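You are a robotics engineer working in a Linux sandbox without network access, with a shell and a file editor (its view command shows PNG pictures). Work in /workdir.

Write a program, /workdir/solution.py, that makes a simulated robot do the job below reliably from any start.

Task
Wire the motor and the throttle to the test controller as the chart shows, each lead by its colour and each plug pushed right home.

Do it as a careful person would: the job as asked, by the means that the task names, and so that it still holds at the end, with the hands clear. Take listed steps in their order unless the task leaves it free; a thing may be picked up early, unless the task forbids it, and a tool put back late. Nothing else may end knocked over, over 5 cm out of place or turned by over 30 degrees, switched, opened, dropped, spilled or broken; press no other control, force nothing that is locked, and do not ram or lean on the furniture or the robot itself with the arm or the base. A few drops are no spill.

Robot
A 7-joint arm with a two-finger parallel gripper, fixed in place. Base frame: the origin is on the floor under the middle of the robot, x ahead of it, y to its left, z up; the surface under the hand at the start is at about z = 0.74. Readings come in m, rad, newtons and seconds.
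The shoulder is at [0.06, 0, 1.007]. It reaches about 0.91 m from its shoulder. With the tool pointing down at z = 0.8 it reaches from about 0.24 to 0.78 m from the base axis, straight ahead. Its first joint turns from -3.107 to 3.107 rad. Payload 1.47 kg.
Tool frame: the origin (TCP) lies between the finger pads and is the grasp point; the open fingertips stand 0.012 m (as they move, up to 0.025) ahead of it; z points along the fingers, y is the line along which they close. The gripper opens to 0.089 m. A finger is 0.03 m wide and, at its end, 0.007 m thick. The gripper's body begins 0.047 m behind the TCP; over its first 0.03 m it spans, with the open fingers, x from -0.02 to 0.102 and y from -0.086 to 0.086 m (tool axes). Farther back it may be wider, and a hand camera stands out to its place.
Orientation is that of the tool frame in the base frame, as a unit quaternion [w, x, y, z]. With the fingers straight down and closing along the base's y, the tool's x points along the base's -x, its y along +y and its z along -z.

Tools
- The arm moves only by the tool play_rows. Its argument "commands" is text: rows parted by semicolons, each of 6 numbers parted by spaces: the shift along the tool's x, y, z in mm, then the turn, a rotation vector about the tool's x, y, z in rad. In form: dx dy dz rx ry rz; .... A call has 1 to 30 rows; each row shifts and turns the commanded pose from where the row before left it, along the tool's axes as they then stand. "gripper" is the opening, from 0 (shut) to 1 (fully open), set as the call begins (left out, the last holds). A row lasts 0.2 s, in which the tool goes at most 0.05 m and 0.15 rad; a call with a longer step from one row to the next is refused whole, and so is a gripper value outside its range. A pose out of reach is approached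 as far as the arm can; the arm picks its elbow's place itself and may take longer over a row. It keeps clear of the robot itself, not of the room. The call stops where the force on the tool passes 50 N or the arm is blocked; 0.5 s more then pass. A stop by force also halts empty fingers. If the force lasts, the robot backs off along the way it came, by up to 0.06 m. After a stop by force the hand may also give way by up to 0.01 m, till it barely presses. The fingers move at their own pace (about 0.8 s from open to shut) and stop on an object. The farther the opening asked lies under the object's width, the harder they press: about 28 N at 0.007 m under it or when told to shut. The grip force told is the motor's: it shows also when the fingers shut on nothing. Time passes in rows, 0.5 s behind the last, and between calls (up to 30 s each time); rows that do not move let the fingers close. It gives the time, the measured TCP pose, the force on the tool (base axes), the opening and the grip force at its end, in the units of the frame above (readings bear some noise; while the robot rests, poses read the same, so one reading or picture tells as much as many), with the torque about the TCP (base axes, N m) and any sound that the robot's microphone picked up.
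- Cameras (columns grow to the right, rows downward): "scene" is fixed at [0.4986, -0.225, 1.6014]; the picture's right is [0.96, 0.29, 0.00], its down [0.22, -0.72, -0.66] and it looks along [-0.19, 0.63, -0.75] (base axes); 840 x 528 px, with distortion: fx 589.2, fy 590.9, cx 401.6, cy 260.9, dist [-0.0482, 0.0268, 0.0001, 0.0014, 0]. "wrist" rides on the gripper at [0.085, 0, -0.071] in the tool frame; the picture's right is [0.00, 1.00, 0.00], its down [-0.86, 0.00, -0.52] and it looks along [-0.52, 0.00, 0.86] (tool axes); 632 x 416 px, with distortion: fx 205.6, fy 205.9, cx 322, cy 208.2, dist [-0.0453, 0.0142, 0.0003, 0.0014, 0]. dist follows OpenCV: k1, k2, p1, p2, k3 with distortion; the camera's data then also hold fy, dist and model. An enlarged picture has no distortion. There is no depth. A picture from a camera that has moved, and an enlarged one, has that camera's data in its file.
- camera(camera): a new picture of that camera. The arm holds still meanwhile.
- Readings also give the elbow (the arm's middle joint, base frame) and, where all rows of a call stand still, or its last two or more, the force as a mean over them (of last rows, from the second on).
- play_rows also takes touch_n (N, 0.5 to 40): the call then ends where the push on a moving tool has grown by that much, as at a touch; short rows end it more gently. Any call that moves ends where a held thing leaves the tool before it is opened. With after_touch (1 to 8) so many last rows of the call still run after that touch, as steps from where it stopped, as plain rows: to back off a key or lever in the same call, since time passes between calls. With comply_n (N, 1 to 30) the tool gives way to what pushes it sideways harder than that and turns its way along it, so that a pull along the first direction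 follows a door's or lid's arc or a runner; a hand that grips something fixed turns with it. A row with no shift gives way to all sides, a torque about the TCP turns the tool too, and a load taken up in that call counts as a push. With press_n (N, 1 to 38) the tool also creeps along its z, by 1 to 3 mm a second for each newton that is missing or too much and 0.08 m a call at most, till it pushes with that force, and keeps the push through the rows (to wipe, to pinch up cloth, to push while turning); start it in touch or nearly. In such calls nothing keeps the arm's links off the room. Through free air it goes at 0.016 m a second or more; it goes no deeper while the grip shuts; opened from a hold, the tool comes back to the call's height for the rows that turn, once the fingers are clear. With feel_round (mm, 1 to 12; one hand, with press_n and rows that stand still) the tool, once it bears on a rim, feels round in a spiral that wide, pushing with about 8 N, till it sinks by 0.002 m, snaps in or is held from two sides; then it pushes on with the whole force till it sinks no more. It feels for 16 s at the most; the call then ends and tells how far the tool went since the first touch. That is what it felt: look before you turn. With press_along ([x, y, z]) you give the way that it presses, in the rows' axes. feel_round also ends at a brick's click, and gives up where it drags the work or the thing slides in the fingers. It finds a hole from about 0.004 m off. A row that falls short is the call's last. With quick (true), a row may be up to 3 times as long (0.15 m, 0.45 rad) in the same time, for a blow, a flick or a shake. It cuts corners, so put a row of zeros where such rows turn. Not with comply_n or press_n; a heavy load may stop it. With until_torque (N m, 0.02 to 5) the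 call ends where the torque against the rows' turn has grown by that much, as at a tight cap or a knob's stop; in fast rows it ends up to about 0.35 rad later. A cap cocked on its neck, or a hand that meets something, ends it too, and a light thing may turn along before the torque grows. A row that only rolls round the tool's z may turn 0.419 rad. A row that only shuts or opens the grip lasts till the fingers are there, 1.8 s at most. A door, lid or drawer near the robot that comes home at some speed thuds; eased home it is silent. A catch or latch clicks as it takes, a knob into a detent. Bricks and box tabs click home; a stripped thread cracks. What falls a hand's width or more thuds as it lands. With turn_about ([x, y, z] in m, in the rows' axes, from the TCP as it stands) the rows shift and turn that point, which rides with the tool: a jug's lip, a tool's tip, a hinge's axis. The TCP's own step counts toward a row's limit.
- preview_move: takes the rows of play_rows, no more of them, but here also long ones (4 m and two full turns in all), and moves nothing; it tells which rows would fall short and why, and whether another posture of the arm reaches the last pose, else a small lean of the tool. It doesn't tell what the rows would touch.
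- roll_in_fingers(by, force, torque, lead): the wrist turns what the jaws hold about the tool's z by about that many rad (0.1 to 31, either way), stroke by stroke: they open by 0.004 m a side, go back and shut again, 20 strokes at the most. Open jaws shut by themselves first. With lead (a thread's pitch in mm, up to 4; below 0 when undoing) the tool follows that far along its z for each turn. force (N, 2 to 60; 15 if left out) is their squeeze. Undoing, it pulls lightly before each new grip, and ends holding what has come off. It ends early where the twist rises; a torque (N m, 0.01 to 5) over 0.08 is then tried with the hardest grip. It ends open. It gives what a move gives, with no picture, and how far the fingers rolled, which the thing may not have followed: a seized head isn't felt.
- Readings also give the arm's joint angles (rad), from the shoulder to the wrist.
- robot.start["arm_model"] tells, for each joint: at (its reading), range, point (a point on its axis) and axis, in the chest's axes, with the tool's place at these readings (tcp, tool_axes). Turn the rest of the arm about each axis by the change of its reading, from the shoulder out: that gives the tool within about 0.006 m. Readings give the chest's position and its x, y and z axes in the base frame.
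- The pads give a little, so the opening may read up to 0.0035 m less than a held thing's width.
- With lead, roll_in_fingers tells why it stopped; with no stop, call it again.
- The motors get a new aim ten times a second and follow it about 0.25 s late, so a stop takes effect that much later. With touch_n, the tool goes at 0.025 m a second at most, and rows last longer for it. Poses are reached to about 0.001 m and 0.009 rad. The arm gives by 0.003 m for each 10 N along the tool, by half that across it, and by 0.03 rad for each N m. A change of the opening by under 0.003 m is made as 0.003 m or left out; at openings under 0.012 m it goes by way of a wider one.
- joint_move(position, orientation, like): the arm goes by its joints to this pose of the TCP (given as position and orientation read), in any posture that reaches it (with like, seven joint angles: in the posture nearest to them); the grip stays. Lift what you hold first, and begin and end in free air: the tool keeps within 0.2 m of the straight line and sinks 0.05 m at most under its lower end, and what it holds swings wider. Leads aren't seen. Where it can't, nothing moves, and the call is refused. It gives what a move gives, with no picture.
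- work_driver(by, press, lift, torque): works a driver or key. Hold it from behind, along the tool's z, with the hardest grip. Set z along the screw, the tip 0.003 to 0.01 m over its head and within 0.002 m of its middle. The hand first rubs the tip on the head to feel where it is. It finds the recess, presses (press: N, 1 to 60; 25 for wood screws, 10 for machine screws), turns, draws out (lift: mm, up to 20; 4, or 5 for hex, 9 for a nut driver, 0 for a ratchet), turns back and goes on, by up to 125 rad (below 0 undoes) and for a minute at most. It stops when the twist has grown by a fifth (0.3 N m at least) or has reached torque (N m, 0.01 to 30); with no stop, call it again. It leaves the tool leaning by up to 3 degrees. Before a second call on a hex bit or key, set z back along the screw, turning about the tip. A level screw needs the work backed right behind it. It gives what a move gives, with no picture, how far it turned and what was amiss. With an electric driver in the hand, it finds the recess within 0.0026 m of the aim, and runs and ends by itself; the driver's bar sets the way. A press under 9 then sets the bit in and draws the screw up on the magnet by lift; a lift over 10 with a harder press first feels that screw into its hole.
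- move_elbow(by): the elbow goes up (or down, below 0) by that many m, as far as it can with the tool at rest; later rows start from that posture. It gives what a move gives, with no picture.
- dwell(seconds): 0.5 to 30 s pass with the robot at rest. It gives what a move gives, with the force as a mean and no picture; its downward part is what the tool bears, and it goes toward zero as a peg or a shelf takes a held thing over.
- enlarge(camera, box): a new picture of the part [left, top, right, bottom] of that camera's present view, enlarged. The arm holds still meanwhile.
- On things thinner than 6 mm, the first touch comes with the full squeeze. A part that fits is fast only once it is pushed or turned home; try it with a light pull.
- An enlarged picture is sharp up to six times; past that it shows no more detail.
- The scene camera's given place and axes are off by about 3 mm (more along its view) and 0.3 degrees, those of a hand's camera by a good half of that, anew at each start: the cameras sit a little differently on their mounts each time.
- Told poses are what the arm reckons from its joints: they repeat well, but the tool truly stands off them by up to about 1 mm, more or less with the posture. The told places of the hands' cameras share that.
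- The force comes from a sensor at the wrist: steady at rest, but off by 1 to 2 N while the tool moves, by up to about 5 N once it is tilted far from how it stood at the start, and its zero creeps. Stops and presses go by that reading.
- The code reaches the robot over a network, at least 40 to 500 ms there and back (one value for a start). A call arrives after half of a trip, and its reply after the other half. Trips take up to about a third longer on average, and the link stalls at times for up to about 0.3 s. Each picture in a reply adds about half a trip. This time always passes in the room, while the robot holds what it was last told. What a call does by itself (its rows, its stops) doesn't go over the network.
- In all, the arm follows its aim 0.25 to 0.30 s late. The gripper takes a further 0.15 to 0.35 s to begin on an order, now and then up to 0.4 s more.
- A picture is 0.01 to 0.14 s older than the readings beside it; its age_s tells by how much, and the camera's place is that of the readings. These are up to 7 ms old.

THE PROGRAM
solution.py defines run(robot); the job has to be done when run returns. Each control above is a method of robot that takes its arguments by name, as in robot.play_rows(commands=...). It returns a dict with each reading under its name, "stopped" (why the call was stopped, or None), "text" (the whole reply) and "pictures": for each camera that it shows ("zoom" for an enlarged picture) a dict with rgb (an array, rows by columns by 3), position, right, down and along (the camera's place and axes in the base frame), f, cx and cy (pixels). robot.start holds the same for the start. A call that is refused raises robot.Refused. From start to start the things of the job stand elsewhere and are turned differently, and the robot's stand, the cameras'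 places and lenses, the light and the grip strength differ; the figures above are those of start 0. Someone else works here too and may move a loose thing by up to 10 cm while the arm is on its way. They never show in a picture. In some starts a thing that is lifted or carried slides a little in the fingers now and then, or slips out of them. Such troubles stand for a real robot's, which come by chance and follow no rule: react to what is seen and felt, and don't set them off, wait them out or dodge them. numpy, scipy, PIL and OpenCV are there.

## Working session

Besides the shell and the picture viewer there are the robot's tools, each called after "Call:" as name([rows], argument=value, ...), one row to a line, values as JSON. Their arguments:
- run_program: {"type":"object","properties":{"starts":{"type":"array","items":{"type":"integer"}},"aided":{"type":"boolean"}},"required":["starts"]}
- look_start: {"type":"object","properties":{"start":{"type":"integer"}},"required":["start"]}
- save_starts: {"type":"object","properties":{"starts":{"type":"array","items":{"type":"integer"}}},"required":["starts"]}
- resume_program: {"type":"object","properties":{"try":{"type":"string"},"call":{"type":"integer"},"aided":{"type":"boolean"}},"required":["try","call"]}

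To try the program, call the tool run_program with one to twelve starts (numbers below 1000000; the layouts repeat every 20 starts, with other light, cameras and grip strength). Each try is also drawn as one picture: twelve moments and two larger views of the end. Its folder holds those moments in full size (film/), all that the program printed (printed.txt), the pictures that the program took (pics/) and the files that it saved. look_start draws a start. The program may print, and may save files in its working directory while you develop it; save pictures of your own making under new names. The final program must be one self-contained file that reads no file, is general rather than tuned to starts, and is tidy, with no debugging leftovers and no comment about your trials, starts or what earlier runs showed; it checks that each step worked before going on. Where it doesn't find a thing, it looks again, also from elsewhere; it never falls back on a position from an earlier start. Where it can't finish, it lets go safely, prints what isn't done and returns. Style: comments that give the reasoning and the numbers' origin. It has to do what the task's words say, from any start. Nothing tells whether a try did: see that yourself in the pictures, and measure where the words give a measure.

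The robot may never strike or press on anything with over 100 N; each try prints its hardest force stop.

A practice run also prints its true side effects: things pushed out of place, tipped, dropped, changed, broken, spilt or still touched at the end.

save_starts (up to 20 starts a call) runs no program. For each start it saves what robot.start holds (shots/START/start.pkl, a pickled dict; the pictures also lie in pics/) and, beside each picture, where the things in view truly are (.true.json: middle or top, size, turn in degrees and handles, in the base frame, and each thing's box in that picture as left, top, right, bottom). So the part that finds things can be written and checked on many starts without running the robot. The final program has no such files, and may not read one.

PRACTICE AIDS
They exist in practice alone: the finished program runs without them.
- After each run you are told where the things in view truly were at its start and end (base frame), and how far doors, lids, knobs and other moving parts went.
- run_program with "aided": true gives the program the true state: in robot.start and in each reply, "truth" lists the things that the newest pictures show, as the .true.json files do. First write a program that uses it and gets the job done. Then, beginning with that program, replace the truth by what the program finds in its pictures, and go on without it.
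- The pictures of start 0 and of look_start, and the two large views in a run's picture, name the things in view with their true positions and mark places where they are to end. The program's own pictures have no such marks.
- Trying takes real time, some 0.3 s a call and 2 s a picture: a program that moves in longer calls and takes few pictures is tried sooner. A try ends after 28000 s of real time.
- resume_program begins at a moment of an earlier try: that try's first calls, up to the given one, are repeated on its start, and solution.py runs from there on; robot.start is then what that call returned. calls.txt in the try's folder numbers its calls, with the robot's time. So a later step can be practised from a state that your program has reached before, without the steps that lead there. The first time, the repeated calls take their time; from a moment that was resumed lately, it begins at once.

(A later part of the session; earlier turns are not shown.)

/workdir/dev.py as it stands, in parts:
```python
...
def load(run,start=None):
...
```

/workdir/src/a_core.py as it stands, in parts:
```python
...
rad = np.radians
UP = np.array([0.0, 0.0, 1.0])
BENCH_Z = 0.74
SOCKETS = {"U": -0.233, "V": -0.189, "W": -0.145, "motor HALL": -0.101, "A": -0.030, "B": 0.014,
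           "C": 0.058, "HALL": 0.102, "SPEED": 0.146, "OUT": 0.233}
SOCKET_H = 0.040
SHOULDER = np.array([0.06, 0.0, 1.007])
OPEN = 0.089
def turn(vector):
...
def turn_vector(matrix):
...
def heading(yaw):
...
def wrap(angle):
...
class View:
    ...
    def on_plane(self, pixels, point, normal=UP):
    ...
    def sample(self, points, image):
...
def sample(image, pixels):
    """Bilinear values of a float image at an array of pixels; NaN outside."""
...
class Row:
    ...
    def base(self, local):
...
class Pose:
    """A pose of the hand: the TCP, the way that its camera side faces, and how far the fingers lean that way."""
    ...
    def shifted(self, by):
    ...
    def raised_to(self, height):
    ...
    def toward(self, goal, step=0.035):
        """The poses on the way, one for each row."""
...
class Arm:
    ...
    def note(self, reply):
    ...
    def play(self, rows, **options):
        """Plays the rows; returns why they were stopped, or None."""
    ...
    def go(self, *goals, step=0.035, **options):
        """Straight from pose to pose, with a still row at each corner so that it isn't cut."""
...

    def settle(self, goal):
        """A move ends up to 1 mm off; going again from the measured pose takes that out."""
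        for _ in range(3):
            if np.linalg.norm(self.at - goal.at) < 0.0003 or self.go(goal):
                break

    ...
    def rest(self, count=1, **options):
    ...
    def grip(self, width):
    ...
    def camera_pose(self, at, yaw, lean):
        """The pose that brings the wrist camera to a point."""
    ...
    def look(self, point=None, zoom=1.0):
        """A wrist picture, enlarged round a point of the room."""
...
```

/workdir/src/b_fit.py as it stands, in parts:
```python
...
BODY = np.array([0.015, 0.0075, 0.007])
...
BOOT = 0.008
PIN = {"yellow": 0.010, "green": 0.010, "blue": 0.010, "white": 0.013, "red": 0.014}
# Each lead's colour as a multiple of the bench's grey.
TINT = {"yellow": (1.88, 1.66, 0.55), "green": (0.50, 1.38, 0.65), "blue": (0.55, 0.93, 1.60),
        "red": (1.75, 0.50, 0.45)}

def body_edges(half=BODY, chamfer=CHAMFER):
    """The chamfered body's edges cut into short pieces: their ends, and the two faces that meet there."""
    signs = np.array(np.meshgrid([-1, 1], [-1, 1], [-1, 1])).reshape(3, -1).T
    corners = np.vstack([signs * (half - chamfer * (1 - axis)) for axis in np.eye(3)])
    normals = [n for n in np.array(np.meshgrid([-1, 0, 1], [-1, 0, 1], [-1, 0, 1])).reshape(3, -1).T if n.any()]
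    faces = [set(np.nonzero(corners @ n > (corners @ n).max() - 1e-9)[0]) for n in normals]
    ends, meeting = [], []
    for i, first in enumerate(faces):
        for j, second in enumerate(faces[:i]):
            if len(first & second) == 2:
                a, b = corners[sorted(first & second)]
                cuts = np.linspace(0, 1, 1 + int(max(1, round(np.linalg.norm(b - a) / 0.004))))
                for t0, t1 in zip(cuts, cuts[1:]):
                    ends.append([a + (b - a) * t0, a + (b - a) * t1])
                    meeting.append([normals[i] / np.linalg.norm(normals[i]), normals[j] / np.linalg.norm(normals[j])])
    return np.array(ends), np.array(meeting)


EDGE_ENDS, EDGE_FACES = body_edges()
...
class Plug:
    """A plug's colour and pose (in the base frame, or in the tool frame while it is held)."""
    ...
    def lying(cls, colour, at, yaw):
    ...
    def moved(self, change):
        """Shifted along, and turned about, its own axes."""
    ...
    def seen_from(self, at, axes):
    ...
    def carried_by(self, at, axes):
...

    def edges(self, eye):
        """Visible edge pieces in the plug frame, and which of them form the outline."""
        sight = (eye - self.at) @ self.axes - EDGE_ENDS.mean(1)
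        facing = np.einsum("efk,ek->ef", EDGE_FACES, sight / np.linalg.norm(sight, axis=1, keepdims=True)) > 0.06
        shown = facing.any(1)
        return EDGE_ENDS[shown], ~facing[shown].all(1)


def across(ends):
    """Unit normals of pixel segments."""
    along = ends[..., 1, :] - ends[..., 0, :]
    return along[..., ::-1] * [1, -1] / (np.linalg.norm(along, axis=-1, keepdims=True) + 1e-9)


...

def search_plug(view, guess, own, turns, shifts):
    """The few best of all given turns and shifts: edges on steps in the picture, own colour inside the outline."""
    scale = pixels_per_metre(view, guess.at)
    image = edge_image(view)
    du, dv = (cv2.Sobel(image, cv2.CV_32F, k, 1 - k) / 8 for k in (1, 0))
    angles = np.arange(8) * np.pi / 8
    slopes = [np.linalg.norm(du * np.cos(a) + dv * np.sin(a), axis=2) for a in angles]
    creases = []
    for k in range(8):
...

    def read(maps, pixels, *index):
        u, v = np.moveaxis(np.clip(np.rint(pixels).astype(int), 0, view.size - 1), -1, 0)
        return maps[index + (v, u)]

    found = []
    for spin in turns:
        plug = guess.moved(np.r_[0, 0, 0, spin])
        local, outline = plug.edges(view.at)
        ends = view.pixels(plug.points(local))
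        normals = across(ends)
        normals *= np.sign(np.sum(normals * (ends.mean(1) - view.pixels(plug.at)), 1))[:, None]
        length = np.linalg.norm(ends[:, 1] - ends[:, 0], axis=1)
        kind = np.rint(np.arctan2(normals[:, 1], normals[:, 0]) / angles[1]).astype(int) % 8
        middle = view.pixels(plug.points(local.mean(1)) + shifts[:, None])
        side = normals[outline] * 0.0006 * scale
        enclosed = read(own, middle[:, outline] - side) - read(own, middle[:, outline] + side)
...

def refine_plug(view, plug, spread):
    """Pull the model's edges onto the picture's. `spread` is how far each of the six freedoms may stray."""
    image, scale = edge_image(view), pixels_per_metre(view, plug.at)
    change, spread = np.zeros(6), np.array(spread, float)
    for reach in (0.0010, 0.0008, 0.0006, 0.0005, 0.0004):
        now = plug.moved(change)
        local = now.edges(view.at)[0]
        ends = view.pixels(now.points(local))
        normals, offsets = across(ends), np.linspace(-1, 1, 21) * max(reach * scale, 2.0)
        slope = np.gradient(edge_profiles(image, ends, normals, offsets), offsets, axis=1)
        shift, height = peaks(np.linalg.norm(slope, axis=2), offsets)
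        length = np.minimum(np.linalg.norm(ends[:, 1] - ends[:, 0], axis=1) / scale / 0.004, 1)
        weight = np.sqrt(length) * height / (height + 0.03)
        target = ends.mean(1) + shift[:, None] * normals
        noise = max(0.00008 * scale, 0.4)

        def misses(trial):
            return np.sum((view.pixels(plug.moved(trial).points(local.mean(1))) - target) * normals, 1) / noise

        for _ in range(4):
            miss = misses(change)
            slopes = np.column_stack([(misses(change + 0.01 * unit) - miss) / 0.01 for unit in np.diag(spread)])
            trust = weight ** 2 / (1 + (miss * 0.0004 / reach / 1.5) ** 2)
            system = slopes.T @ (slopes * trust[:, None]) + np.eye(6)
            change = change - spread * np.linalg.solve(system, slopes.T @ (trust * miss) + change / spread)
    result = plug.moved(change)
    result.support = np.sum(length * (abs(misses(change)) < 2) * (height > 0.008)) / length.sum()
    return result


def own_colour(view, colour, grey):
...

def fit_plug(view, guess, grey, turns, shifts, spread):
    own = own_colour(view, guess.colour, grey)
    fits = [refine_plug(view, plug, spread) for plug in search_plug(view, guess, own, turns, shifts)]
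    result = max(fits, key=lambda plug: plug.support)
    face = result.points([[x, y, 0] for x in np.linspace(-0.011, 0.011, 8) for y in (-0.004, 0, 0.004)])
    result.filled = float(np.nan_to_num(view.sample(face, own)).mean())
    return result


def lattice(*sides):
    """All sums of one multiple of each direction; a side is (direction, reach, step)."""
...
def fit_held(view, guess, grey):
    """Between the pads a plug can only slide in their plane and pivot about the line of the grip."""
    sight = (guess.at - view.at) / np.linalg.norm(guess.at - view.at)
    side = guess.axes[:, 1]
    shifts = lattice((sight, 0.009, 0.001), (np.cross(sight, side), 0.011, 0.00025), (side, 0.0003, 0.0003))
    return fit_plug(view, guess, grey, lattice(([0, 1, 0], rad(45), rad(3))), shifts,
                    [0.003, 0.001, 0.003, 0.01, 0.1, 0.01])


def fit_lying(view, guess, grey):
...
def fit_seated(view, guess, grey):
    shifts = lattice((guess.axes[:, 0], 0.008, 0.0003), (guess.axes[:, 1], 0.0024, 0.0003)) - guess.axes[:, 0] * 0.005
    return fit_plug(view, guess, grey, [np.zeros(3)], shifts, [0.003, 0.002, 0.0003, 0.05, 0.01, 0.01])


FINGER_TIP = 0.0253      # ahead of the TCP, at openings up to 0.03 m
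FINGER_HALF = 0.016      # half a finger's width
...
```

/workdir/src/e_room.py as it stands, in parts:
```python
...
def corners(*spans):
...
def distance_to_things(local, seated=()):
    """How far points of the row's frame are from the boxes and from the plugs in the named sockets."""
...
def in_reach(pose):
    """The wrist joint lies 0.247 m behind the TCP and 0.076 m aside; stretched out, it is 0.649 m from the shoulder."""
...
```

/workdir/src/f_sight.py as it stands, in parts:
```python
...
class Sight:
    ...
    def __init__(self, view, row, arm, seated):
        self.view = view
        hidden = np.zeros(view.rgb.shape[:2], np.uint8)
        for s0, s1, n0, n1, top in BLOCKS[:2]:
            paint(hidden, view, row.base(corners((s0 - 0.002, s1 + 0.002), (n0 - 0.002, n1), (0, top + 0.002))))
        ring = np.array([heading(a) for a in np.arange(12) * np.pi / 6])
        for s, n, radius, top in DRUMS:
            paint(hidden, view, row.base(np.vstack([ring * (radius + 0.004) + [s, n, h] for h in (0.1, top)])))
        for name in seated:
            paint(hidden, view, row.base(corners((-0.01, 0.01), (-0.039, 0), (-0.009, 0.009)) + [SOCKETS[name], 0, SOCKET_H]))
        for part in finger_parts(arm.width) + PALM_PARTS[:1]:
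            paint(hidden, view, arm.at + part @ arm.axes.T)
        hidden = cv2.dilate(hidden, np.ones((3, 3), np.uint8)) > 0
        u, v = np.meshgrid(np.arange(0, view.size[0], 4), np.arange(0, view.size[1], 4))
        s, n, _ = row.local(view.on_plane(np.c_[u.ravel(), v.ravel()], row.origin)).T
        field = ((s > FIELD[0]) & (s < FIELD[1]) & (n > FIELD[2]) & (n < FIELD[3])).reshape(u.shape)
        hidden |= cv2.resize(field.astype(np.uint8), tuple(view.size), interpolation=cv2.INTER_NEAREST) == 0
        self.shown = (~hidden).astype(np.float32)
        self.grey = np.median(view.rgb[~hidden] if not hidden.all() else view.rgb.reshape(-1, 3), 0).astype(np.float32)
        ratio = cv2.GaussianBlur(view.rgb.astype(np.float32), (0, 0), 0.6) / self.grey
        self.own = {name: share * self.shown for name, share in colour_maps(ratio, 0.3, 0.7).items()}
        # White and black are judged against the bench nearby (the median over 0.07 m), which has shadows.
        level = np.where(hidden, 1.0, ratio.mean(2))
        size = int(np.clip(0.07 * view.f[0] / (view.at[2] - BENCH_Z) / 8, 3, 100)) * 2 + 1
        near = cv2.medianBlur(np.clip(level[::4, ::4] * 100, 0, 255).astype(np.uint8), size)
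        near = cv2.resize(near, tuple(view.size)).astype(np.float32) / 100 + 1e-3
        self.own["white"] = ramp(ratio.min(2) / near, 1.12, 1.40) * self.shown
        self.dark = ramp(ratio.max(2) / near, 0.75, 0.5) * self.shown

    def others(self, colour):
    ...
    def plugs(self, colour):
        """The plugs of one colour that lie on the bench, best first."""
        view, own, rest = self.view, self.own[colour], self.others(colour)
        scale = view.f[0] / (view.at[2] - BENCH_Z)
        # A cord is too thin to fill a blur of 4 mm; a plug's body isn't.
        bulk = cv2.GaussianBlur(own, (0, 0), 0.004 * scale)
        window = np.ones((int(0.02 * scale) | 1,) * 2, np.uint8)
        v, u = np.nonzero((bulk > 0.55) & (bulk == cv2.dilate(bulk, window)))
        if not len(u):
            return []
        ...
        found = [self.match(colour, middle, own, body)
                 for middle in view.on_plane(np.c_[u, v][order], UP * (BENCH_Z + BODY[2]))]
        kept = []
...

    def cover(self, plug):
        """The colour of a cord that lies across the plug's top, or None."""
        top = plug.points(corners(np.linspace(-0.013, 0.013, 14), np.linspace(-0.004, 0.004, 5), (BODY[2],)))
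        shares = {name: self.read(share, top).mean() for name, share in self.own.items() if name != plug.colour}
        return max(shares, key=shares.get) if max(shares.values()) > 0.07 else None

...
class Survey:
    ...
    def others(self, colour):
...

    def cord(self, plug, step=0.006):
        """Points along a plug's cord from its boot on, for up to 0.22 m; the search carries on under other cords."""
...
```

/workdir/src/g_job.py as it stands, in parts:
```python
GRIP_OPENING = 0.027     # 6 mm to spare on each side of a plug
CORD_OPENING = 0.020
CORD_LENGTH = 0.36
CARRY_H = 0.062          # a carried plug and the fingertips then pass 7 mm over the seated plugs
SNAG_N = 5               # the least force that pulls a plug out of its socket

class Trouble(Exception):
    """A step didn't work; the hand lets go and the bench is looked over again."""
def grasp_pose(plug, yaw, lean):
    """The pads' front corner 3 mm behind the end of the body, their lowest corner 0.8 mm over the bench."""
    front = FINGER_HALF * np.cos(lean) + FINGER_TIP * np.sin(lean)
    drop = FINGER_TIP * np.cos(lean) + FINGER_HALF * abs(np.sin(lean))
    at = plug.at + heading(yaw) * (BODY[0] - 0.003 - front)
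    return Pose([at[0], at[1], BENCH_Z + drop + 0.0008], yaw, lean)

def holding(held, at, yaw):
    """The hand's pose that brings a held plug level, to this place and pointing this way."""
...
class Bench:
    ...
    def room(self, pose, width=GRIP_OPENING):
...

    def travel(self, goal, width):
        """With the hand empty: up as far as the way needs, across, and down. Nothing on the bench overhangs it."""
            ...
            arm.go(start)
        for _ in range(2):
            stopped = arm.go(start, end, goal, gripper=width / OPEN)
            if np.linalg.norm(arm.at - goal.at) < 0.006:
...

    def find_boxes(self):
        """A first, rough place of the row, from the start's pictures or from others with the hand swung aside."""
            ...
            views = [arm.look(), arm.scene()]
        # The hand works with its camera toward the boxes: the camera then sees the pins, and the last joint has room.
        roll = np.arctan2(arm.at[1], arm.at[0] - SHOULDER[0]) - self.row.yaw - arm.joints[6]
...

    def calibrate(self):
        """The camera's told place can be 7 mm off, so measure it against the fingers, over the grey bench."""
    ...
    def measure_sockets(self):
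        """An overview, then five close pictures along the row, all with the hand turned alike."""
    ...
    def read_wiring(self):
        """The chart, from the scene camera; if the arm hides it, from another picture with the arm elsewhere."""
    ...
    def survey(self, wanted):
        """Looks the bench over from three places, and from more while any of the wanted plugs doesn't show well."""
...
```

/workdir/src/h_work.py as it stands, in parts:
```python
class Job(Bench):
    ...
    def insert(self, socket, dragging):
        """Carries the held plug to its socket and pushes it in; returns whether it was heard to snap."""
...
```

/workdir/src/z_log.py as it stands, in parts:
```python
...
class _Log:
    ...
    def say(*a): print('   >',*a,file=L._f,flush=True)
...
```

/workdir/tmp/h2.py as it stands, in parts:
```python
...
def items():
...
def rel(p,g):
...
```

View /workdir/tmp/m.png

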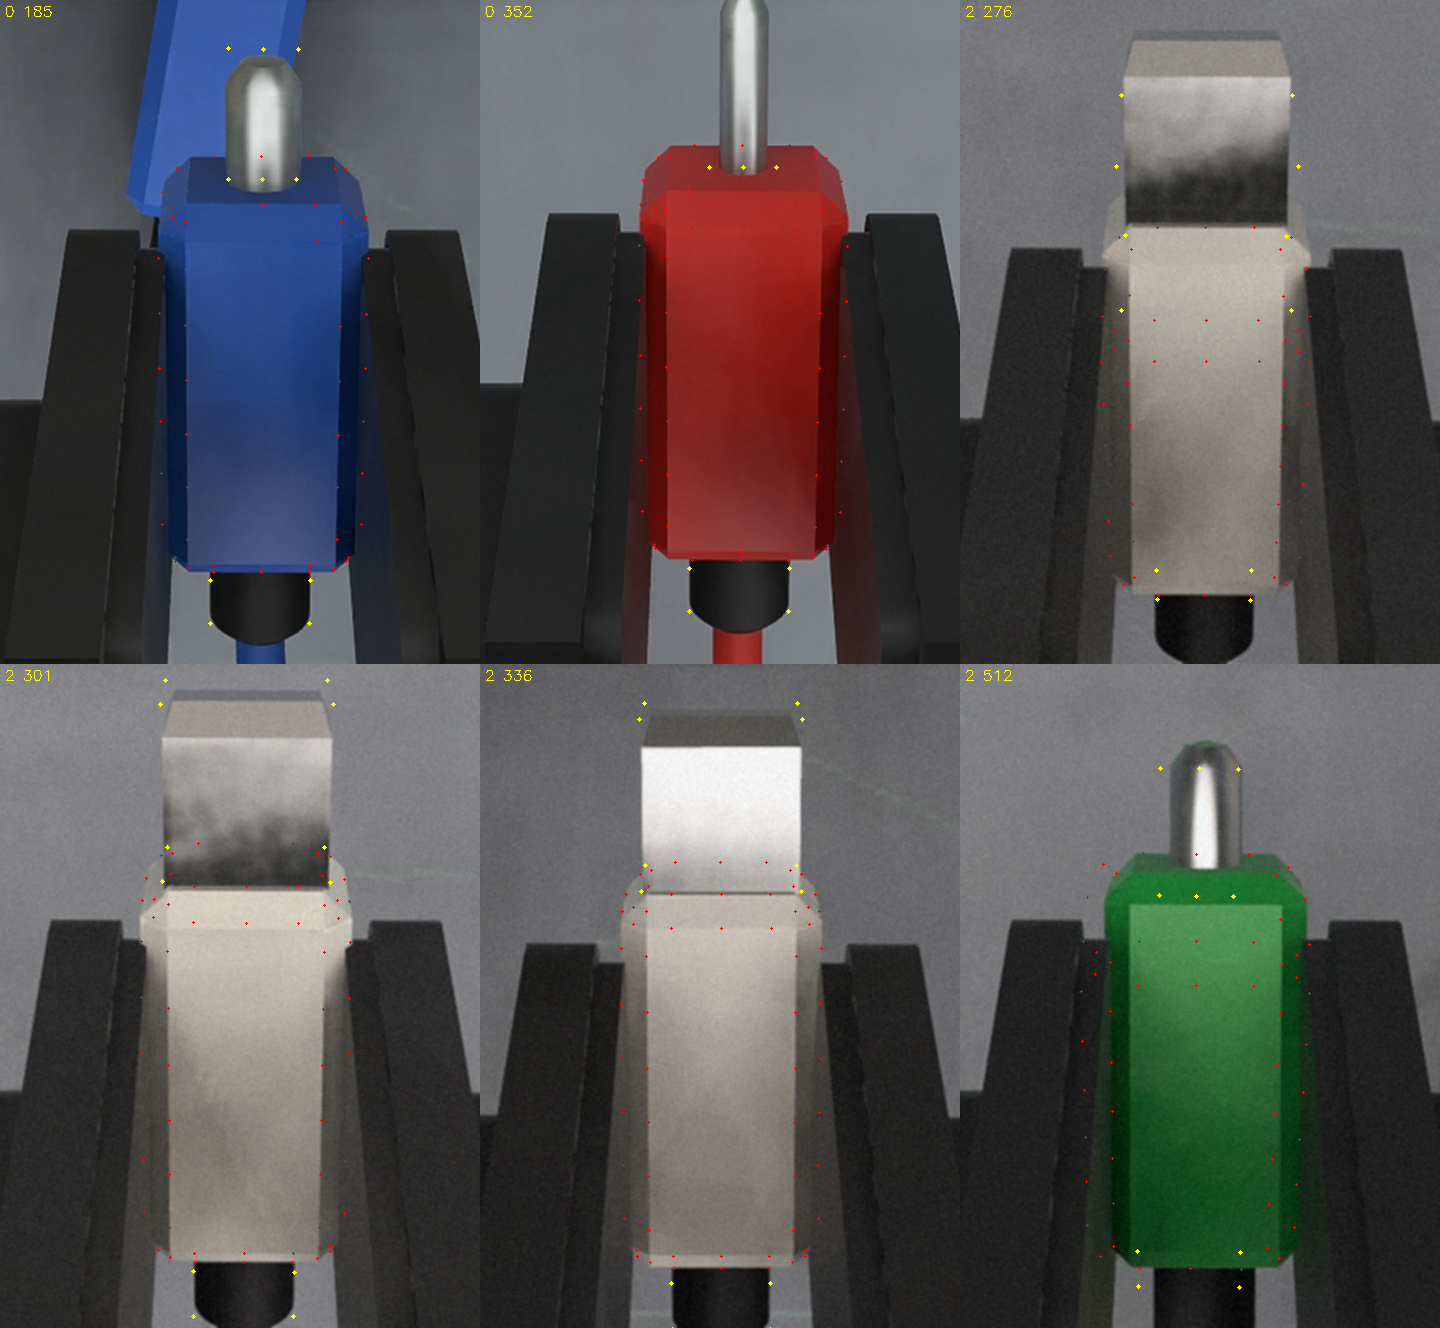

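```bash
cd /workdir && python3 - <<'E'
s=open('src/b_fit.py').read()
old=s[s.index("    def edges(self, eye):"):s.index("def across(ends)")]
new='''    def edges(self, eye, with_pin):
        """Visible edge pieces in the plug frame, and which of them form the body's outline."""
        eye = (eye - self.at) @ self.axes
        middles = EDGE_ENDS.mean(1)
        sight = (eye - middles) / np.linalg.norm(eye - middles, axis=1, keepdims=True)
        facing = np.einsum("efk,ek->ef", EDGE_FACES, sight) > 0.06
        shown = facing.any(1)
        if not with_pin:
            return EDGE_ENDS[shown], ~facing[shown].all(1)
        # Seen from above, the pin hides the middle of the body's lower front edge.
        radius, tip = PIN_HALF[self.colour], BODY[0] + PIN[self.colour]
        shown &= (middles[:, 0] < 0.012) | (middles[:, 2] > 0.004) | (abs(middles[:, 1]) > radius)
        # A pin tapers by 1 mm over its last 2 mm; the blade is 8 mm thick, and the boot is 8 mm across.
        top = 0.004 if self.colour == "white" else 0.0
        lines = [[[0.017, y, top], [tip - 0.002, y, top]] for y in (-radius, radius)]
        lines += [[[-0.0185, y, 0], [-BODY[0] - BOOT, y, 0]] for y in (-0.004, 0.004)]
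        lines += [[[-BODY[0] - BOOT, y, 0.0039] for y in (-0.001, 0.001)]]
        if self.colour == "white":
            lines += [[[x, y, z] for y in (-0.005, 0.005)] for x, z in ((tip - 0.002, top), (tip, top - 0.001))]
        extra = np.vstack([pieces(*np.array(line)) for line in lines])
        return np.vstack([EDGE_ENDS[shown], extra]), np.r_[~facing[shown].all(1), np.zeros(len(extra), bool)]


'''
s=s.replace(old,new)
s=s.replace('''PIN = {"yellow": 0.010, "green": 0.010, "blue": 0.010, "white": 0.013, "red": 0.014}
''','''PIN = {"yellow": 0.010, "green": 0.010, "blue": 0.010, "white": 0.013, "red": 0.014}
PIN_HALF = {"yellow": 0.0027, "green": 0.0027, "blue": 0.0027, "white": 0.006, "red": 0.00175}
''')
s=s.replace('''def body_edges(''','''def pieces(a, b):
    """A line cut into pieces of about 4 mm."""
    cuts = np.linspace(a, b, 1 + max(1, round(np.linalg.norm(b - a) / 0.004)))
    return np.stack([cuts[:-1], cuts[1:]], 1)


def body_edges(''')
s=s.replace('''                a, b = corners[sorted(first & second)]
                cuts = np.linspace(0, 1, 1 + int(max(1, round(np.linalg.norm(b - a) / 0.004))))
                for t0, t1 in zip(cuts, cuts[1:]):
                    ends.append([a + (b - a) * t0, a + (b - a) * t1])
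''','''                for piece in pieces(*corners[sorted(first & second)]):
                    ends.append(piece)
''')
s=s.replace("def search_plug(view, guess, own, turns, shifts):","def search_plug(view, guess, own, turns, shifts, with_pin):")
s=s.replace("local, outline = plug.edges(view.at)","local, outline = plug.edges(view.at, with_pin)")
s=s.replace("def refine_plug(view, plug, spread):","def refine_plug(view, plug, spread, with_pin):")
s=s.replace("local = now.edges(view.at)[0]","local = now.edges(view.at, with_pin)[0]")
s=s.replace('''def fit_plug(view, guess, grey, turns, shifts, spread):
    own = own_colour(view, guess.colour, grey)
    fits = [refine_plug(view, plug, spread) for plug in search_plug(view, guess, own, turns, shifts)]
    result = max(fits, key=lambda plug: plug.support)
''','''def fit_plug(view, guess, grey, turns, shifts, spread, with_pin=True):
    own = own_colour(view, guess.colour, grey)
    starts = search_plug(view, guess, own, turns, shifts, with_pin)
    fits = [refine_plug(view, plug, spread, with_pin) for plug in starts]
    # Of fits that match about equally well, the one that is turned least from the guess is the likeliest.
    result = max(fits, key=lambda plug: plug.support - 0.15 * np.linalg.norm(turn_vector(guess.axes.T @ plug.axes)))
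''')
s=s.replace("(np.cross(sight, side), 0.011, 0.00025), (side, 0.0003, 0.0003))","(np.cross(sight, side), 0.011, 0.00025), (side, 0.0009, 0.0003))")
s=s.replace("[0.003, 0.002, 0.0003, 0.05, 0.01, 0.01])","[0.003, 0.002, 0.0003, 0.05, 0.01, 0.01], with_pin=False)")
open('src/b_fit.py','w').write(s)
E
cat > tmp/h4.py <<'E'
import sys; sys.path.insert(0,'/workdir/tmp')
from h2 import *
rng=np.random.default_rng(int(sys.argv[1])); sups=[]; t0=time.time(); D=[]
for k,(run,s,n,view,g,grey,r,sup) in enumerate(items()):
    if k%2!=int(sys.argv[1])%2: continue
    a=fit_held(view,g,grey); sups.append((a.support,g.colour=='white')); d=rel(a,r)
    if abs(d[4])>2 or abs(d[2])>1 or abs(rel(a,g)[4])>3 or a.support<0.6: print(s,n,g.colour,'logged',rel(r,g),round(sup,2),'new',rel(a,g),round(a.support,2))
    else: D.append(d)
    b=fit_held(view,a.moved(np.r_[rng.uniform(-.006,.006),0,rng.uniform(-.005,.005),0,rng.uniform(-.5,.5),0]),grey); d=rel(b,a)
    if abs(d[4])>2 or abs(d[2])>1: print('  perturbed',s,n,g.colour,d,round(a.support,2),round(b.support,2))
sups=np.array(sups); np.set_printoptions(precision=2)
print(np.percentile(sups[sups[:,1]==0,0],[0,10,50]),np.percentile(sups[sups[:,1]==1,0],[0,10,50]),(time.time()-t0)/len(sups)/2,np.mean(D,0),np.std(D,0))
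E
python3 tmp/h4.py 0 & python3 tmp/h4.py 1; wait
```

```text
2 195 blue logged [ 0.   0.2 -1.5  0.2  0.7  0. ] 0.54 new [ 0.   0.2 -1.5  0.3  0.5 -0.1] 0.59
2 512 green logged [  2.3  -0.1   9.    0.1 -24.7  -0.9] 0.54 new [ 0.4 -1.1 -0.1 -0.4  1.8 -0.2] 0.66
  perturbed 2 512 green [ -0.3  -0.    0.9  -0.1 -12.2   0. ] 0.66 0.69
5 178 white logged [ -0.7  -0.7  -1.2   0.  -12.3  -0.4] 0.65 new [ -0.8  -0.7  -1.6   0.  -11.9  -0.4] 0.68
[0.59 0.67 0.73] [0.63 0.63 0.68] 3.7776997604153375 [-0.01 -0.   -0.03  0.    0.    0.01] [0.04 0.01 0.08 0.06 0.1  0.03]
2 276 white logged [ -2.6  -0.5  -3.   -0.1 -19.8   0. ] 0.61 new [ 0.  -0.5 -2.5  0.1  0.6 -0. ] 0.67
2 453 green logged [ 0.2 -0.2 -0.3  0.2 -3.  -0.1] 0.66 new [ 0.2 -0.2 -0.3  0.2 -3.  -0.1] 0.69
5 175 white logged [ 0.5  0.2 -1.  -0.1 12.3  0.2] 0.62 new [-0.4  0.2 -2.3 -0.1  0.1  0.1] 0.71
5 209 white logged [  1.9   0.3   7.4   0.2 -29.6  -1.1] 0.49 new [-0.6  0.9 -2.5 -0.   1.5  0.2] 0.66
[0.65 0.68 0.72] [0.63 0.64 0.69] 3.828609211878343 [-0.02 -0.   -0.03 -0.01  0.03 -0.  ] [0.05 0.01 0.09 0.05 0.12 0.03]
```

```bash
cd /workdir && python3 - <<'E'
from dev import *
L=[e for e in load(8,11) if isinstance(e[2],dict)]
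from scipy.spatial.transform import Rotation as Ro
np.set_printoptions(precision=2,suppress=True)
o=L[43][2]; print(L[43][0],o.keys(),o['text'][:600],{k:v for k,v in o['pictures']['zoom'].items() if k!='rgb'})
for c in range(1,140):
    if L[c][0]=='enlarge':
        p=L[c][2]['pictures']['zoom']; k=c-1
        while 'position' not in L[k][2]: k-=1
        q=L[k][2]; w,x,y,z=q['orientation']; R=Ro.from_quat([x,y,z,w]).as_matrix()
        print(c,(np.array(p['position'])-q['position'])@R*1000,np.array(p['right'])@R*1000, L[k][1].get('commands','').count(';')+1)
E
```

```text
enlarge dict_keys(['stopped', 'text', '4.90 times; it has an f, cx and cy of its own', 'pictures']) 4.90 times; it has an f, cx and cy of its own {'position': array([0.39, 0.44, 0.92]), 'right': array([ 0.73, -0.68, -0.01]), 'down': array([-0.65, -0.7 ,  0.28]), 'along': array([-0.19, -0.2 , -0.96]), 'f': 1007.7, 'cx': 311.4, 'cy': 55.0, 'age_s': 0.024}
5 [ 84.12   0.16 -71.18] [  -2.24 1000.      1.52] 1
11 [ 84.29   0.14 -71.11] [ -0.75 999.99   2.56] 1
14 [ 84.08   0.33 -71.28] [  -3.04 1000.02    1.37] 1
17 [ 84.22   0.31 -71.4 ] [ -1.88 999.99   1.41] 1
20 [ 84.2    0.11 -71.32] [  -1.93 1000.     -0.35] 1
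23 [ 83.81  -0.14 -71.3 ] [ -1.88 999.99   1.71] 1
26 [ 84.14  -0.03 -71.13] [  -1.72 1000.06    1.56] 1
29 [ 83.84   0.04 -71.33] [ -1.62 999.99   1.48] 1
32 [ 84.07   0.11 -71.36] [ -1.85 999.99   1.73] 1
35 [ 84.1    0.09 -71.28] [  -0.21 1000.06    1.59] 1
43 [ 84.29   0.22 -71.05] [ -0.93 999.96   2.41] 7
45 [ 84.41   0.02 -71.59] [  -1.47 1000.07    1.35] 8
55 [ 84.32   0.14 -71.05] [ -2.32 999.99   1.06] 1
58 [ 84.29   0.26 -71.25] [ -3.   999.99   2.68] 1
61 [ 84.19   0.09 -71.  ] [  -0.87 1000.      1.6 ] 1
64 [ 84.36   0.14 -71.26] [ -1.1  999.99   0.77] 1
67 [ 84.68  -0.08 -71.49] [  -2.54 1000.07    0.7 ] 1
75 [ 84.51   0.18 -71.3 ] [ -0.65 999.93   0.33] 7
77 [ 84.25   0.2  -71.43] [ -3.18 999.99   1.29] 15
94 [ 84.39   0.21 -71.45] [ -2.42 999.99   0.5 ] 1
97 [ 84.58  -0.2  -71.14] [  0.24 999.99   0.61] 1
100 [ 84.42   0.01 -70.87] [ -0.06 999.99   0.62] 1
103 [ 84.11   0.49 -71.07] [  -1.19 1000.07    2.32] 1
106 [ 84.03  -0.41 -71.27] [ -1.18 999.99   1.61] 1
121 [ 84.2   -0.07 -71.32] [  -1.02 1000.     -0.31] 1
124 [ 84.2    0.38 -71.16] [ -1.64 999.99   0.47] 1
127 [ 84.23   0.17 -71.3 ] [ -1.22 999.99   1.99] 1
130 [ 84.45  -0.15 -71.27] [   0.47 1000.06    1.51] 1
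136 [ 84.24  -0.27 -70.95] [ -0.91 999.98   2.08] 7
138 [ 83.85  -0.05 -71.37] [  -0.56 1000.09    1.7 ] 10
```

```bash
cd /workdir && cp -r src tmp/src_008 && python3 - <<'E'
import re
s=open('src/b_fit.py').read()
s=s.replace("(side, 0.0009, 0.0003))","(side, 0.0012, 0.0004))")
open('src/b_fit.py','w').write(s)

s=open('src/a_core.py').read()
s=s.replace('''    def settle(self, goal):''','''    def swing(self, goal):
        """Goes by the joints, in free air, and ends with the elbow on top.

        High up, the first and third joints stand nearly in line, and straight moves wind them up against each other.
        """
        x, y, z, w = Rotation.from_matrix(goal.axes).as_quat()
        like = [goal.yaw - goal.twist, 0.3, 0.0, 1.6, 0.0, 1.0, -goal.twist]
        try:
            return self.note(self.robot.joint_move(position=goal.at.tolist(), orientation=[w, x, y, z], like=like))
        except self.robot.Refused:
            return self.go(goal)

    def settle(self, goal):''')
s=s.replace('''        for _ in range(3):
            if np.linalg.norm(self.at - goal.at) < 0.0003 or self.go(goal):''','''        for _ in range(2):
            if np.linalg.norm(self.at - goal.at) < 0.0005 or self.go(goal):''')
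open('src/a_core.py','w').write(s)

s=open('src/e_room.py').read()
s+='''

def within_reach(pose):
    """The pose, drawn in toward the shoulder if need be."""
    for _ in range(30):
        if not in_reach(pose):
            pose = pose.shifted((SHOULDER - pose.at) * [0.01, 0.01, 0])
    return pose
'''
open('src/e_room.py','w').write(s)

s=open('src/f_sight.py').read()
s=s.replace("        self.view = view\n","        self.view, self.level = view, row.base([0, 0, BODY[2]])\n")
s=s.replace("view.on_plane(np.c_[u, v][order], UP * (BENCH_Z + BODY[2]))]","view.on_plane(np.c_[u, v][order], self.level)]")
s=s.replace('''        top = plug.points(corners(np.linspace(-0.013, 0.013, 14), np.linspace(-0.004, 0.004, 5), (BODY[2],)))
        shares = {name: self.read(share, top).mean() for name, share in self.own.items() if name != plug.colour}
        return max(shares, key=shares.get) if max(shares.values()) > 0.07 else None''','''        top = plug.points(corners(np.linspace(-0.014, 0.014, 15), np.linspace(-0.006, 0.006, 7), (BODY[2],)))
        shares = {name: self.read(share, top).mean() for name, share in self.own.items() if name != plug.colour}
        return max(shares, key=shares.get) if max(shares.values()) > 0.05 else None''')
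old=s[s.index("    def cord(self, plug, step=0.006):"):]
new='''    def cord(self, plug, length, leeway=0.003):
        """Points 6 mm apart along a plug's cord from its boot on; the search carries on under other cords."""
        own = cv2.GaussianBlur(self.maps[plug.colour], (0, 0), 1.0)
        worth = np.minimum(own + 0.3 * self.others(plug.colour), 1)
        paths = plug.points([[-BODY[0] - BOOT, y, 0] for y in np.arange(-leeway, leeway + 0.001, 0.003)])[:, None]
        paths[..., 2] = self.row.origin[2] + 0.002
        yaws, scores = np.full(len(paths), plug.yaw + np.pi), np.zeros(len(paths))
        bends = rad([-24, -12, -4, 4, 12, 24])
        for _ in range(int(length / 0.006)):
            yaws = (yaws[:, None] + bends).ravel()
            paths = np.repeat(paths, len(bends), 0)
            ahead = paths[:, -1] + 0.006 * np.c_[np.cos(yaws), np.sin(yaws), np.zeros(len(yaws))]
            scores = (scores[:, None] - bends ** 2).ravel() + self.read(worth, ahead)
            keep = np.argsort(-scores)[:150]
            paths, yaws, scores = np.concatenate([paths, ahead[:, None]], 1)[keep], yaws[keep], scores[keep]
        on_cord = np.r_[True, self.read(worth, paths[0, 1:]) > 0.2]
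        lost = np.nonzero(np.convolve(~on_cord, np.ones(4), "valid") == 4)[0]
        path = paths[0, :lost[0]] if len(lost) else paths[0]
        return path[:1 + np.nonzero(np.r_[True, self.read(own, path)[1:] > 0.2])[0][-1]]

    def finger_room(self, colour, point, yaw):
        """The share of the fingers' footprint at a point of a cord that is free of everything but that cord."""
        local = corners(np.arange(-0.018, 0.019, 0.003), np.arange(-0.0195, 0.02, 0.0015), (0,))
        points = point + local @ turn(UP * yaw).T
        taken = self.read(self.others(colour), points) + self.read(self.maps[colour], points) * (abs(local[:, 1]) > 0.008)
        return np.mean(taken < 0.4)
'''
s=s.replace(old,new)
open('src/f_sight.py','w').write(s)

s=open('src/g_job.py').read()
s=s.replace("CORD_OPENING = 0.020","CORD_OPENING = 0.016")
s=s.replace('''    """The pads' front corner 3 mm behind the end of the body, their lowest corner 0.8 mm over the bench."""''','''    """The pads' front corner 3 mm behind the end of the body, their lowest corner 0.3 mm over the bench."""''')
s=s.replace('''    at = plug.at + heading(yaw) * (BODY[0] - 0.003 - front)
    return Pose([at[0], at[1], BENCH_Z + drop + 0.0008], yaw, lean)''','''    return Pose(plug.at + heading(yaw) * (BODY[0] - 0.003 - front) + UP * (drop + 0.0003 - BODY[2]), yaw, lean)''')
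old=s[s.index("    def travel(self, goal, width):"):s.index("    def find_boxes(self):")]
new='''    def move(self, *poses, **options):
        stopped = self.arm.go(*poses, step=0.03, **options)
        if stopped or np.linalg.norm(self.arm.at - poses[-1].at) > 0.008:
            raise Trouble("the hand didn't get where it was sent")

    def travel(self, goal, width):
        """With the hand empty: up as far as the way needs, across, and down. Nothing on the bench overhangs it."""
        arm, opening = self.arm, {"gripper": width / OPEN}
        aloft = [within_reach(pose.raised_to(ALOFT_H)) for pose in (arm.pose, goal)]
        by_joints = max(arm.at[2], goal.at[2]) > BENCH_Z + 0.16
        for height in np.arange(0.09, 0.34, 0.03):
            start, end = arm.pose.raised_to(height), goal.raised_to(height)
            legs = [(start, aloft[0]), (aloft[1], end)] if by_joints else [(start, end)]
            if min(self.room(pose, max(width, arm.width)) for a, b in legs for pose in [a] + a.toward(b, 0.02)) > 0.012:
                break
        if start.at[2] > arm.at[2] + 0.002 and abs(width - arm.width) > 0.005:
            self.move(start)
        if not by_joints:
            return self.move(start, end, goal, **opening)
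        if arm.at[2] < BENCH_Z + ALOFT_H - 0.005:
            self.move(start, aloft[0], **opening)
        if arm.swing(aloft[1]):
            raise Trouble("the hand was stopped on its way")
        return self.move(end, goal, **opening)

    def station(self, s, n, h, lean, width=OPEN):
        """Brings the wrist camera to a place in the row's frame, or as near as the arm reaches."""
        self.travel(within_reach(self.arm.camera_pose(self.row.base([s, n, h]), self.row.yaw, rad(lean))), width)
        self.arm.rest()

'''
s=s.replace(old,new)
old=s[s.index("        # The hand works with its camera toward the boxes"):s.index("    def calibrate(self):")]
s=s.replace(old,"\n")
s=s.replace("SNAG_N = 5 ","ALOFT_H = 0.26           # a move by the joints may sink 0.05 m; the fingertips then still clear the wheel\nSNAG_N = 5 ")
open('src/g_job.py','w').write(s)
E
cat > src/h_plan.py <<'E'


# One plug and the socket that it is to go into; `other` is the lead's second plug while that is loose and in sight.
Step = collections.namedtuple("Step", "plug socket other")


def cord_line(first, second):
    """Roughly how a cord lies between two plugs: a curve of its length that leaves each along its axis."""
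    t = np.linspace(0, 1, 60)[:, None]
    for handle in np.arange(0.03, 0.4, 0.01):
        a, b, d, c = (plug.points([-BODY[0] - BOOT - back, 0, 0])[:2] for plug in (first, second) for back in (0, handle))
        curve = (1 - t) ** 3 * a + 3 * (1 - t) ** 2 * t * b + 3 * (1 - t) * t ** 2 * c + t ** 3 * d
        if np.linalg.norm(np.diff(curve, axis=0), axis=1).sum() > CORD_LENGTH:
            break
    return curve


def trail(chain, shift):
    """A chain of points after its last one is drawn along a shift, each following the one before it."""
    chain, links = chain.copy(), np.linalg.norm(np.diff(chain, axis=0), axis=1)
    for _ in range(12):
        chain[-1] += shift / 12
        for k in reversed(range(len(links))):
            away = chain[k] - chain[k + 1]
            chain[k] = chain[k + 1] + away * links[k] / (np.hypot(*away) + 1e-9)
    return chain


def cord_grasp(point, yaw, lean):
    """The pads' lowest edge on the bench, at a point of a cord's axis."""
    pose = Pose(point, yaw, lean)
    return pose.shifted(-pose.axes @ [-FINGER_HALF if lean else 0.0, 0, FINGER_TIP] - UP * 0.002)


class Planner(Bench):
    """Decides which plug comes next, how it is taken, and how an awkward one is brought into the open."""

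    def __init__(self, robot):
        super().__init__(robot)
        self.wiring = {}
        self.seen = None
        self.awkward = []
        self.failures = collections.Counter()

    def free_sockets(self, colour):
        return [name for name in self.wiring[colour] if name not in self.seated]

    def plug_in(self, socket, colour):
        return Plug.lying(colour, self.row.socket(socket) - self.row.normal * BODY[0], self.row.yaw)

    def plug_on_bench(self, colour, at, yaw):
        return Plug.lying(colour, [at[0], at[1], self.row.origin[2] + BODY[2]], yaw)

    def home(self, held, socket, gap=0.0):
        return holding(held, self.row.socket(socket) - self.row.normal * (BODY[0] + gap), self.row.yaw)

    def direct_grasp(self, plug, socket):
        """A grasp with which the plug can go straight into its socket, or None.

        The less the hand leans, the more of the pads bears on the plug; but it has to lean to keep its camera off
        the motor's wheel, and leaning reaches farther. 2.5 degrees are kept in hand for a plug that lies tilted.
        """
        for lean in rad([15, 20, 25, 29]):
            grasp, less = grasp_pose(plug, plug.yaw, lean), grasp_pose(plug, plug.yaw, lean - rad(2.5))
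            if self.fits(grasp) and all(self.fits(self.home(plug.seen_from(pose.at, pose.axes), socket))
                                        for pose in (grasp, less)):
                return grasp
        return None

    def any_grasp(self, plug):
        """A grasp that only serves to lay the plug down elsewhere, or None."""
        poses = [grasp_pose(plug, plug.yaw + flip, rad(lean)) for lean in (8, 0, 18, 28) for flip in (0, np.pi)]
        return next((pose for pose in poses if self.fits(pose)), None)

    def is_awkward(self, colour, at):
        """Whether a grip at this place has failed before."""
        return any(name == colour and np.linalg.norm(place - at) < 0.012 for name, place in self.awkward)

    def hidden_plug(self, colour):
        """A stand-in for a plug that doesn't show: where its cord, followed from the seated end, goes out of sight."""
        for socket in set(self.wiring[colour]) & set(self.seated):
            # The cord's first stretch hangs in the air, so the map may show it 15 mm aside.
            cord = self.seen.cord(self.plug_in(socket, colour), CORD_LENGTH, leeway=0.015)
            if len(cord) > 15:
                yaw = np.arctan2(*(cord[-1] - cord[-4])[1::-1])
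                plug = self.plug_on_bench(colour, cord[-1] + heading(yaw) * (BODY[0] + BOOT), yaw)
                self.awkward.append((colour, plug.at))
                return [plug]
        return []

    def open_steps(self):
        """Each loose plug with its socket. A lead's left plug goes left, so that its cord gets no twist."""
        steps = []
        for colour in self.wiring:
            sockets = self.free_sockets(colour)
            plugs = sorted(self.seen.plugs[colour][:len(sockets)], key=lambda plug: self.row.local(plug.at)[0])
            if len(plugs) == 2:
                steps += [Step(plugs[k], sockets[k], plugs[1 - k]) for k in (0, 1)]
            elif plugs:
                s = self.row.local(plugs[0].at)[0]
                steps.append(Step(plugs[0], min(sockets, key=lambda name: abs(SOCKETS[name] - s)), None))
        return steps or [Step(plug, self.free_sockets(colour)[0], None) for colour in self.wiring
                         if self.free_sockets(colour) for plug in self.hidden_plug(colour)]

    def next_step(self):
        """The first step of the order in which the fewest plugs come to lie under a cord before their turn."""
        steps = {step.socket: step for step in self.open_steps()}
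        if not steps:
            raise Trouble("no loose plug is in sight")

        @functools.lru_cache(None)
        def buried(socket, colour, moved):
            """The chance that a plug lies under a lead once the ends named in `moved` are plugged in."""
            plug = steps[socket].plug
            if not moved:
                return float(plug.under == colour)
            ends = [self.plug_in(name, colour) if name in moved or name not in steps else steps[name].plug
                    for name in self.wiring[colour]]
            line = cord_line(*ends)
            if colour == plug.colour:
                line = line[30:] if socket == self.wiring[colour][0] else line[:30]
            bodies = [end.points([[x, 0, 0] for x in (-0.012, 0, 0.012)])[:, :2] for end in ends if end is not plug]
            distance = cKDTree(np.vstack([line] + bodies)).query(plug.points([[-0.012, 0, 0], [0.012, 0, 0]])[:, :2])[0]
            # The fingers reach 21 mm to each side, and the curve is good to about as much.
            return np.exp(-(distance.min() / 0.028) ** 2)

        @functools.lru_cache(None)
        def going_first(socket):
            """Of a lead's two plugs, first goes one that is easy to take and needn't pass or drag the other."""
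            plug, _, other = steps[socket]
            beyond = (SOCKETS[socket] - self.row.local(other.at)[0]) * (1 if socket == self.wiring[plug.colour][1] else -1)
            hard = self.is_awkward(plug.colour, plug.at) or not self.direct_grasp(plug, socket)
            return 0.7 * (beyond < 0) + 0.4 * hard + 0.3 * abs(beyond)

        @functools.lru_cache(None)
        def best(done):
            moved = {colour: tuple(name for name in pair if name in done) for colour, pair in self.wiring.items()}
            half_done = sum(len(set(self.free_sockets(colour)) - done) == 1 for colour in self.wiring)
            options = []
            for socket in steps.keys() - done:
                plug, _, other = steps[socket]
                cost = sum(buried(socket, colour, moved[colour]) for colour in self.wiring) + 0.01 * half_done
                if other is not None and not moved[plug.colour]:
                    cost += going_first(socket)
                # A plug that keeps failing mustn't hold up the others.
                cost += 0.3 * max(0, self.failures[socket] - 3) * (len(steps) - len(done))
                options.append((cost + best(done | {socket})[0], socket))
            return min(options, default=(0.0, None))

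        say("plan", round(best(frozenset())[0], 2), {k: self.row.local(v.plug.at)[:2].round(2).tolist() for k, v in steps.items()})
        return steps[best(frozenset())[1]]

    def anchor(self, step):
        """Where the cord's far end is: at the seated plug's boot, or at the other loose plug's; None if unknown."""
        ends = [self.plug_in(name, step.plug.colour) for name in self.wiring[step.plug.colour] if name in self.seated]
        end = ends[0] if ends else step.other
        return None if end is None else end.points([-BODY[0] - BOOT, 0, 0])

    def merit(self, plug, step):
        """How well a plug would lie: None unless it could be plugged in from there, else more for more room."""
        s, n, _ = self.row.local(plug.at)
        if n < -0.22 or abs(s) > 0.46:
            return None
        # Stiff cord doesn't land quite as reckoned, so the grasp has to work 12 mm nearer to the boxes as well.
        nearer = self.row.normal * 0.012 - self.row.axes[:, 0] * 0.012 * np.sign(s)
        if not all(self.direct_grasp(Plug(plug.colour, plug.at + by, plug.axes), step.socket) for by in (nearer, 0)):
            return None
        gap = self.seen.gap(plug.colour, plug.points([[x, 0, 0] for x in (-0.022, -0.011, 0, 0.011)]))
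        merit = min(gap, 0.03) / 0.012 - 0.3 * abs(wrap(plug.yaw - self.row.yaw))
        if step.other is not None:
            crossed = (s > self.row.local(step.other.at)[0]) == (step.socket == self.wiring[plug.colour][0])
            merit -= 1.5 * crossed + 2 * (np.linalg.norm(step.other.at - plug.at) < 0.045)
        return merit

    def plan_lay_down(self, held, step):
        """The hand's pose that lays a held plug on the best free place nearby, or None."""
        now, anchor, options = held.carried_by(self.arm.at, self.arm.axes), self.anchor(step), []
        for shift in lattice((self.row.axes[:, 0], 0.12, 0.03), (self.row.normal, 0.15, 0.03)):
            for yaw in self.row.yaw + rad([0, -35, 35, -70, 70]):
                plug = self.plug_on_bench(held.colour, now.at + shift, yaw)
                taut = anchor is not None and np.linalg.norm(plug.points([-0.06, 0, 0]) - anchor) > CORD_LENGTH - 0.10
                pose = holding(held, plug.at + UP * 0.001, yaw)
                if not taut and self.row.local(plug.at)[1] < -0.06 and self.fits(pose):
                    merit = self.merit(plug, step)
                    if merit is not None:
                        options.append((merit - 5 * np.linalg.norm(shift), pose))
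        return max(options, key=lambda option: option[0])[1] if options else None

    def plan_drag(self, step):
        """(point of the cord, grasp, shift) for the pull that should leave the plug lying best, or None."""
        plug, options = step.plug, []
        cord = self.seen.cord(plug, 0.24)
        fixed = self.anchor(step) if step.other is None else None
        chain = np.vstack([plug.points([BODY[0], 0, 0]), cord])[:, :2]
        for k in range(5, len(cord) - 2, 2):
            point, yaw = cord[k], np.arctan2(*(cord[k - 2] - cord[k + 2])[1::-1])
            grasps = [cord_grasp(point, yaw + flip, rad(lean)) for lean in (0, 14, 28) for flip in (0, np.pi)]
            grasp = next((pose for pose in grasps if self.fits(pose, CORD_OPENING)), None)
            if grasp is None or self.is_awkward(plug.colour, point):
                continue
            free = self.seen.finger_room(plug.colour, point, yaw)
            for angle, length in itertools.product(rad([0, -25, 25, -50, 50, -75, 75]), (0.04, 0.07, 0.10, 0.14, 0.18)):
                shift = -heading(yaw + angle) * length
                s, n, _ = self.row.local(point + shift)
                slack = np.inf if fixed is None else CORD_LENGTH - 0.006 * k - np.linalg.norm(point + shift - fixed)
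                way = grasp.toward(grasp.shifted(shift), 0.03)
                if n < -0.28 or abs(s) > 0.5 or slack < 0.02 or not all(self.fits(p, CORD_OPENING) for p in way):
                    continue
                front, boot = trail(chain[:k + 2], shift[:2])[:2]
                ahead = np.arctan2(*(front - boot)[::-1])
                after = self.plug_on_bench(plug.colour, front - heading(ahead)[:2] * BODY[0], ahead)
                merit = self.merit(after, step)
                if merit is None:
                    # No single pull may do; then any that brings the plug toward the free bench is a step on.
                    goal = self.row.base([np.clip(SOCKETS[step.socket], -0.25, 0.25), -0.13, 0])
                    merit = -3 + 15 * (np.linalg.norm(plug.at - goal) - np.linalg.norm(after.at - goal))
                # A finger that lands on another cord can't close on this one.
                score = merit - min(100 * (1 - free), 4 + 10 * (1 - free)) - 3 * length - 0.02 * k - 0.3 * abs(angle)
                options.append((score, point, grasp, shift))
        return max(options, key=lambda option: option[0])[1:] if options else None
E
git mv 2>/dev/null; mv src/h_work.py tmp/h_work_old.py
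cat > src/i_work.py <<'E'


GIVE = 0.00045       # m that the arm gives for each newton of a level push, measured against a seated plug
PUSH_N = 42          # plugs need up to about 35 N, and the robot stops by itself at 50 N
# Where the pin is aimed, right of and above the socket as seen. It finds the hole from about 1.5 mm off.
AIMS = [(0, 0), (0, 0.002), (0, -0.002), (0.002, 0), (-0.002, 0)]


class Job(Planner):
    """Plugs the leads in."""

    def __init__(self, robot):
        super().__init__(robot)
        self.held = None
        self.grey = None

    # ---- Taking and carrying a plug ----

    def look_closely(self, grasp, point):
        """A sight from straight above a point, with the hand drawn back from its grasp so as not to hide it."""
        pose = grasp.shifted(UP * 0.055 - heading(grasp.yaw) * 0.035)
        while self.room(pose) < 0.004:
            pose = pose.shifted(UP * 0.01)
        self.travel(pose, GRIP_OPENING)
        self.arm.rest()
        sight = self.sight(point, 3)
        self.grey = sight.grey
        return sight

    def measure_lying(self, plug, grasp):
        """The plug as it lies now (somebody may have moved it), and whether a cord lies where the fingers go."""
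        sight = self.look_closely(grasp, plug.at)
        near = [found for found in sight.plugs(plug.colour) if np.linalg.norm(found.at - plug.at) < 0.02]
        if not near:
            raise Trouble("the %s plug isn't where it was seen" % plug.colour)
        fit = fit_lying(sight.view, near[0], sight.grey)
        say("lying", plug.colour, self.row.local(fit.at).round(4), np.degrees(turn_vector(turn(-UP * self.row.yaw) @ fit.axes)).round(1), round(near[0].support, 2), round(fit.support, 2), round(fit.filled, 2), sight.cover(fit))
        best = fit if fit.support > 0.55 else near[0]
        plug = self.plug_on_bench(plug.colour, best.at, best.yaw)
        plug.under = sight.cover(best)
        beside = plug.points(corners(np.arange(-0.028, 0.017, 0.002), np.arange(-0.021, 0.022, 0.002), (-0.005,)))
        return plug, (sight.read(sight.others(plug.colour), beside) > 0.5).sum() > 4

    def descend(self, pose, width):
        """Down to a pose, feeling the last 18 mm; returns how far above it the fingers were stopped."""
        arm = self.arm
        self.travel(pose.shifted(UP * 0.018), width)
        arm.settle(pose.shifted(UP * 0.018))
        if arm.go(pose, step=0.003, touch_n=2.5):
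            arm.shift(UP * 0.0007)
        return arm.at[2] - pose.at[2]

    def take(self, plug, grasp, crowded):
        """Grips and lifts a plug. Beside a cord the fingertips stay 4.3 mm up, so that they close above it."""
        arm, over_cord = self.arm, grasp.shifted(UP * 0.004)
        self.awkward.append((plug.colour, plug.at))
        self.descend(over_cord if crowded else grasp, GRIP_OPENING)
        if arm.at[2] > grasp.at[2] + 0.007:
            raise Trouble("something lies beside the %s plug" % plug.colour)
        arm.grip(0)
        if arm.width > 0.016 and arm.at[2] < grasp.at[2] + 0.003:
            arm.grip(GRIP_OPENING)
            arm.go(over_cord)
            arm.grip(0)
        say("width", arm.width, "crowded", crowded, "height", round(arm.at[2] - grasp.at[2], 4))
        if not 0.011 < arm.width < 0.016:
            raise Trouble("the fingers didn't close on the %s plug alone" % plug.colour)
        # The pads have centred the plug and squared it to themselves.
        facing = 0 if np.cos(plug.yaw - grasp.yaw) > 0 else np.pi
        held = Plug(plug.colour, (plug.at - arm.at) @ arm.axes * [1, 0, 1], arm.axes.T @ turn(UP * (arm.pose.yaw + facing)))
        # A cord that has come between the fingers above the plug would be carried off with it.
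        view, gripped = arm.look(plug.at, 5), held.carried_by(arm.at, arm.axes)
        top = gripped.points(corners(np.linspace(-0.012, 0.012, 13), np.linspace(-0.005, 0.005, 6), (BODY[2],)))
        own = np.nan_to_num(view.sample(top, own_colour(view, plug.colour, self.grey)))
        say("own top", round(own.mean(), 2))
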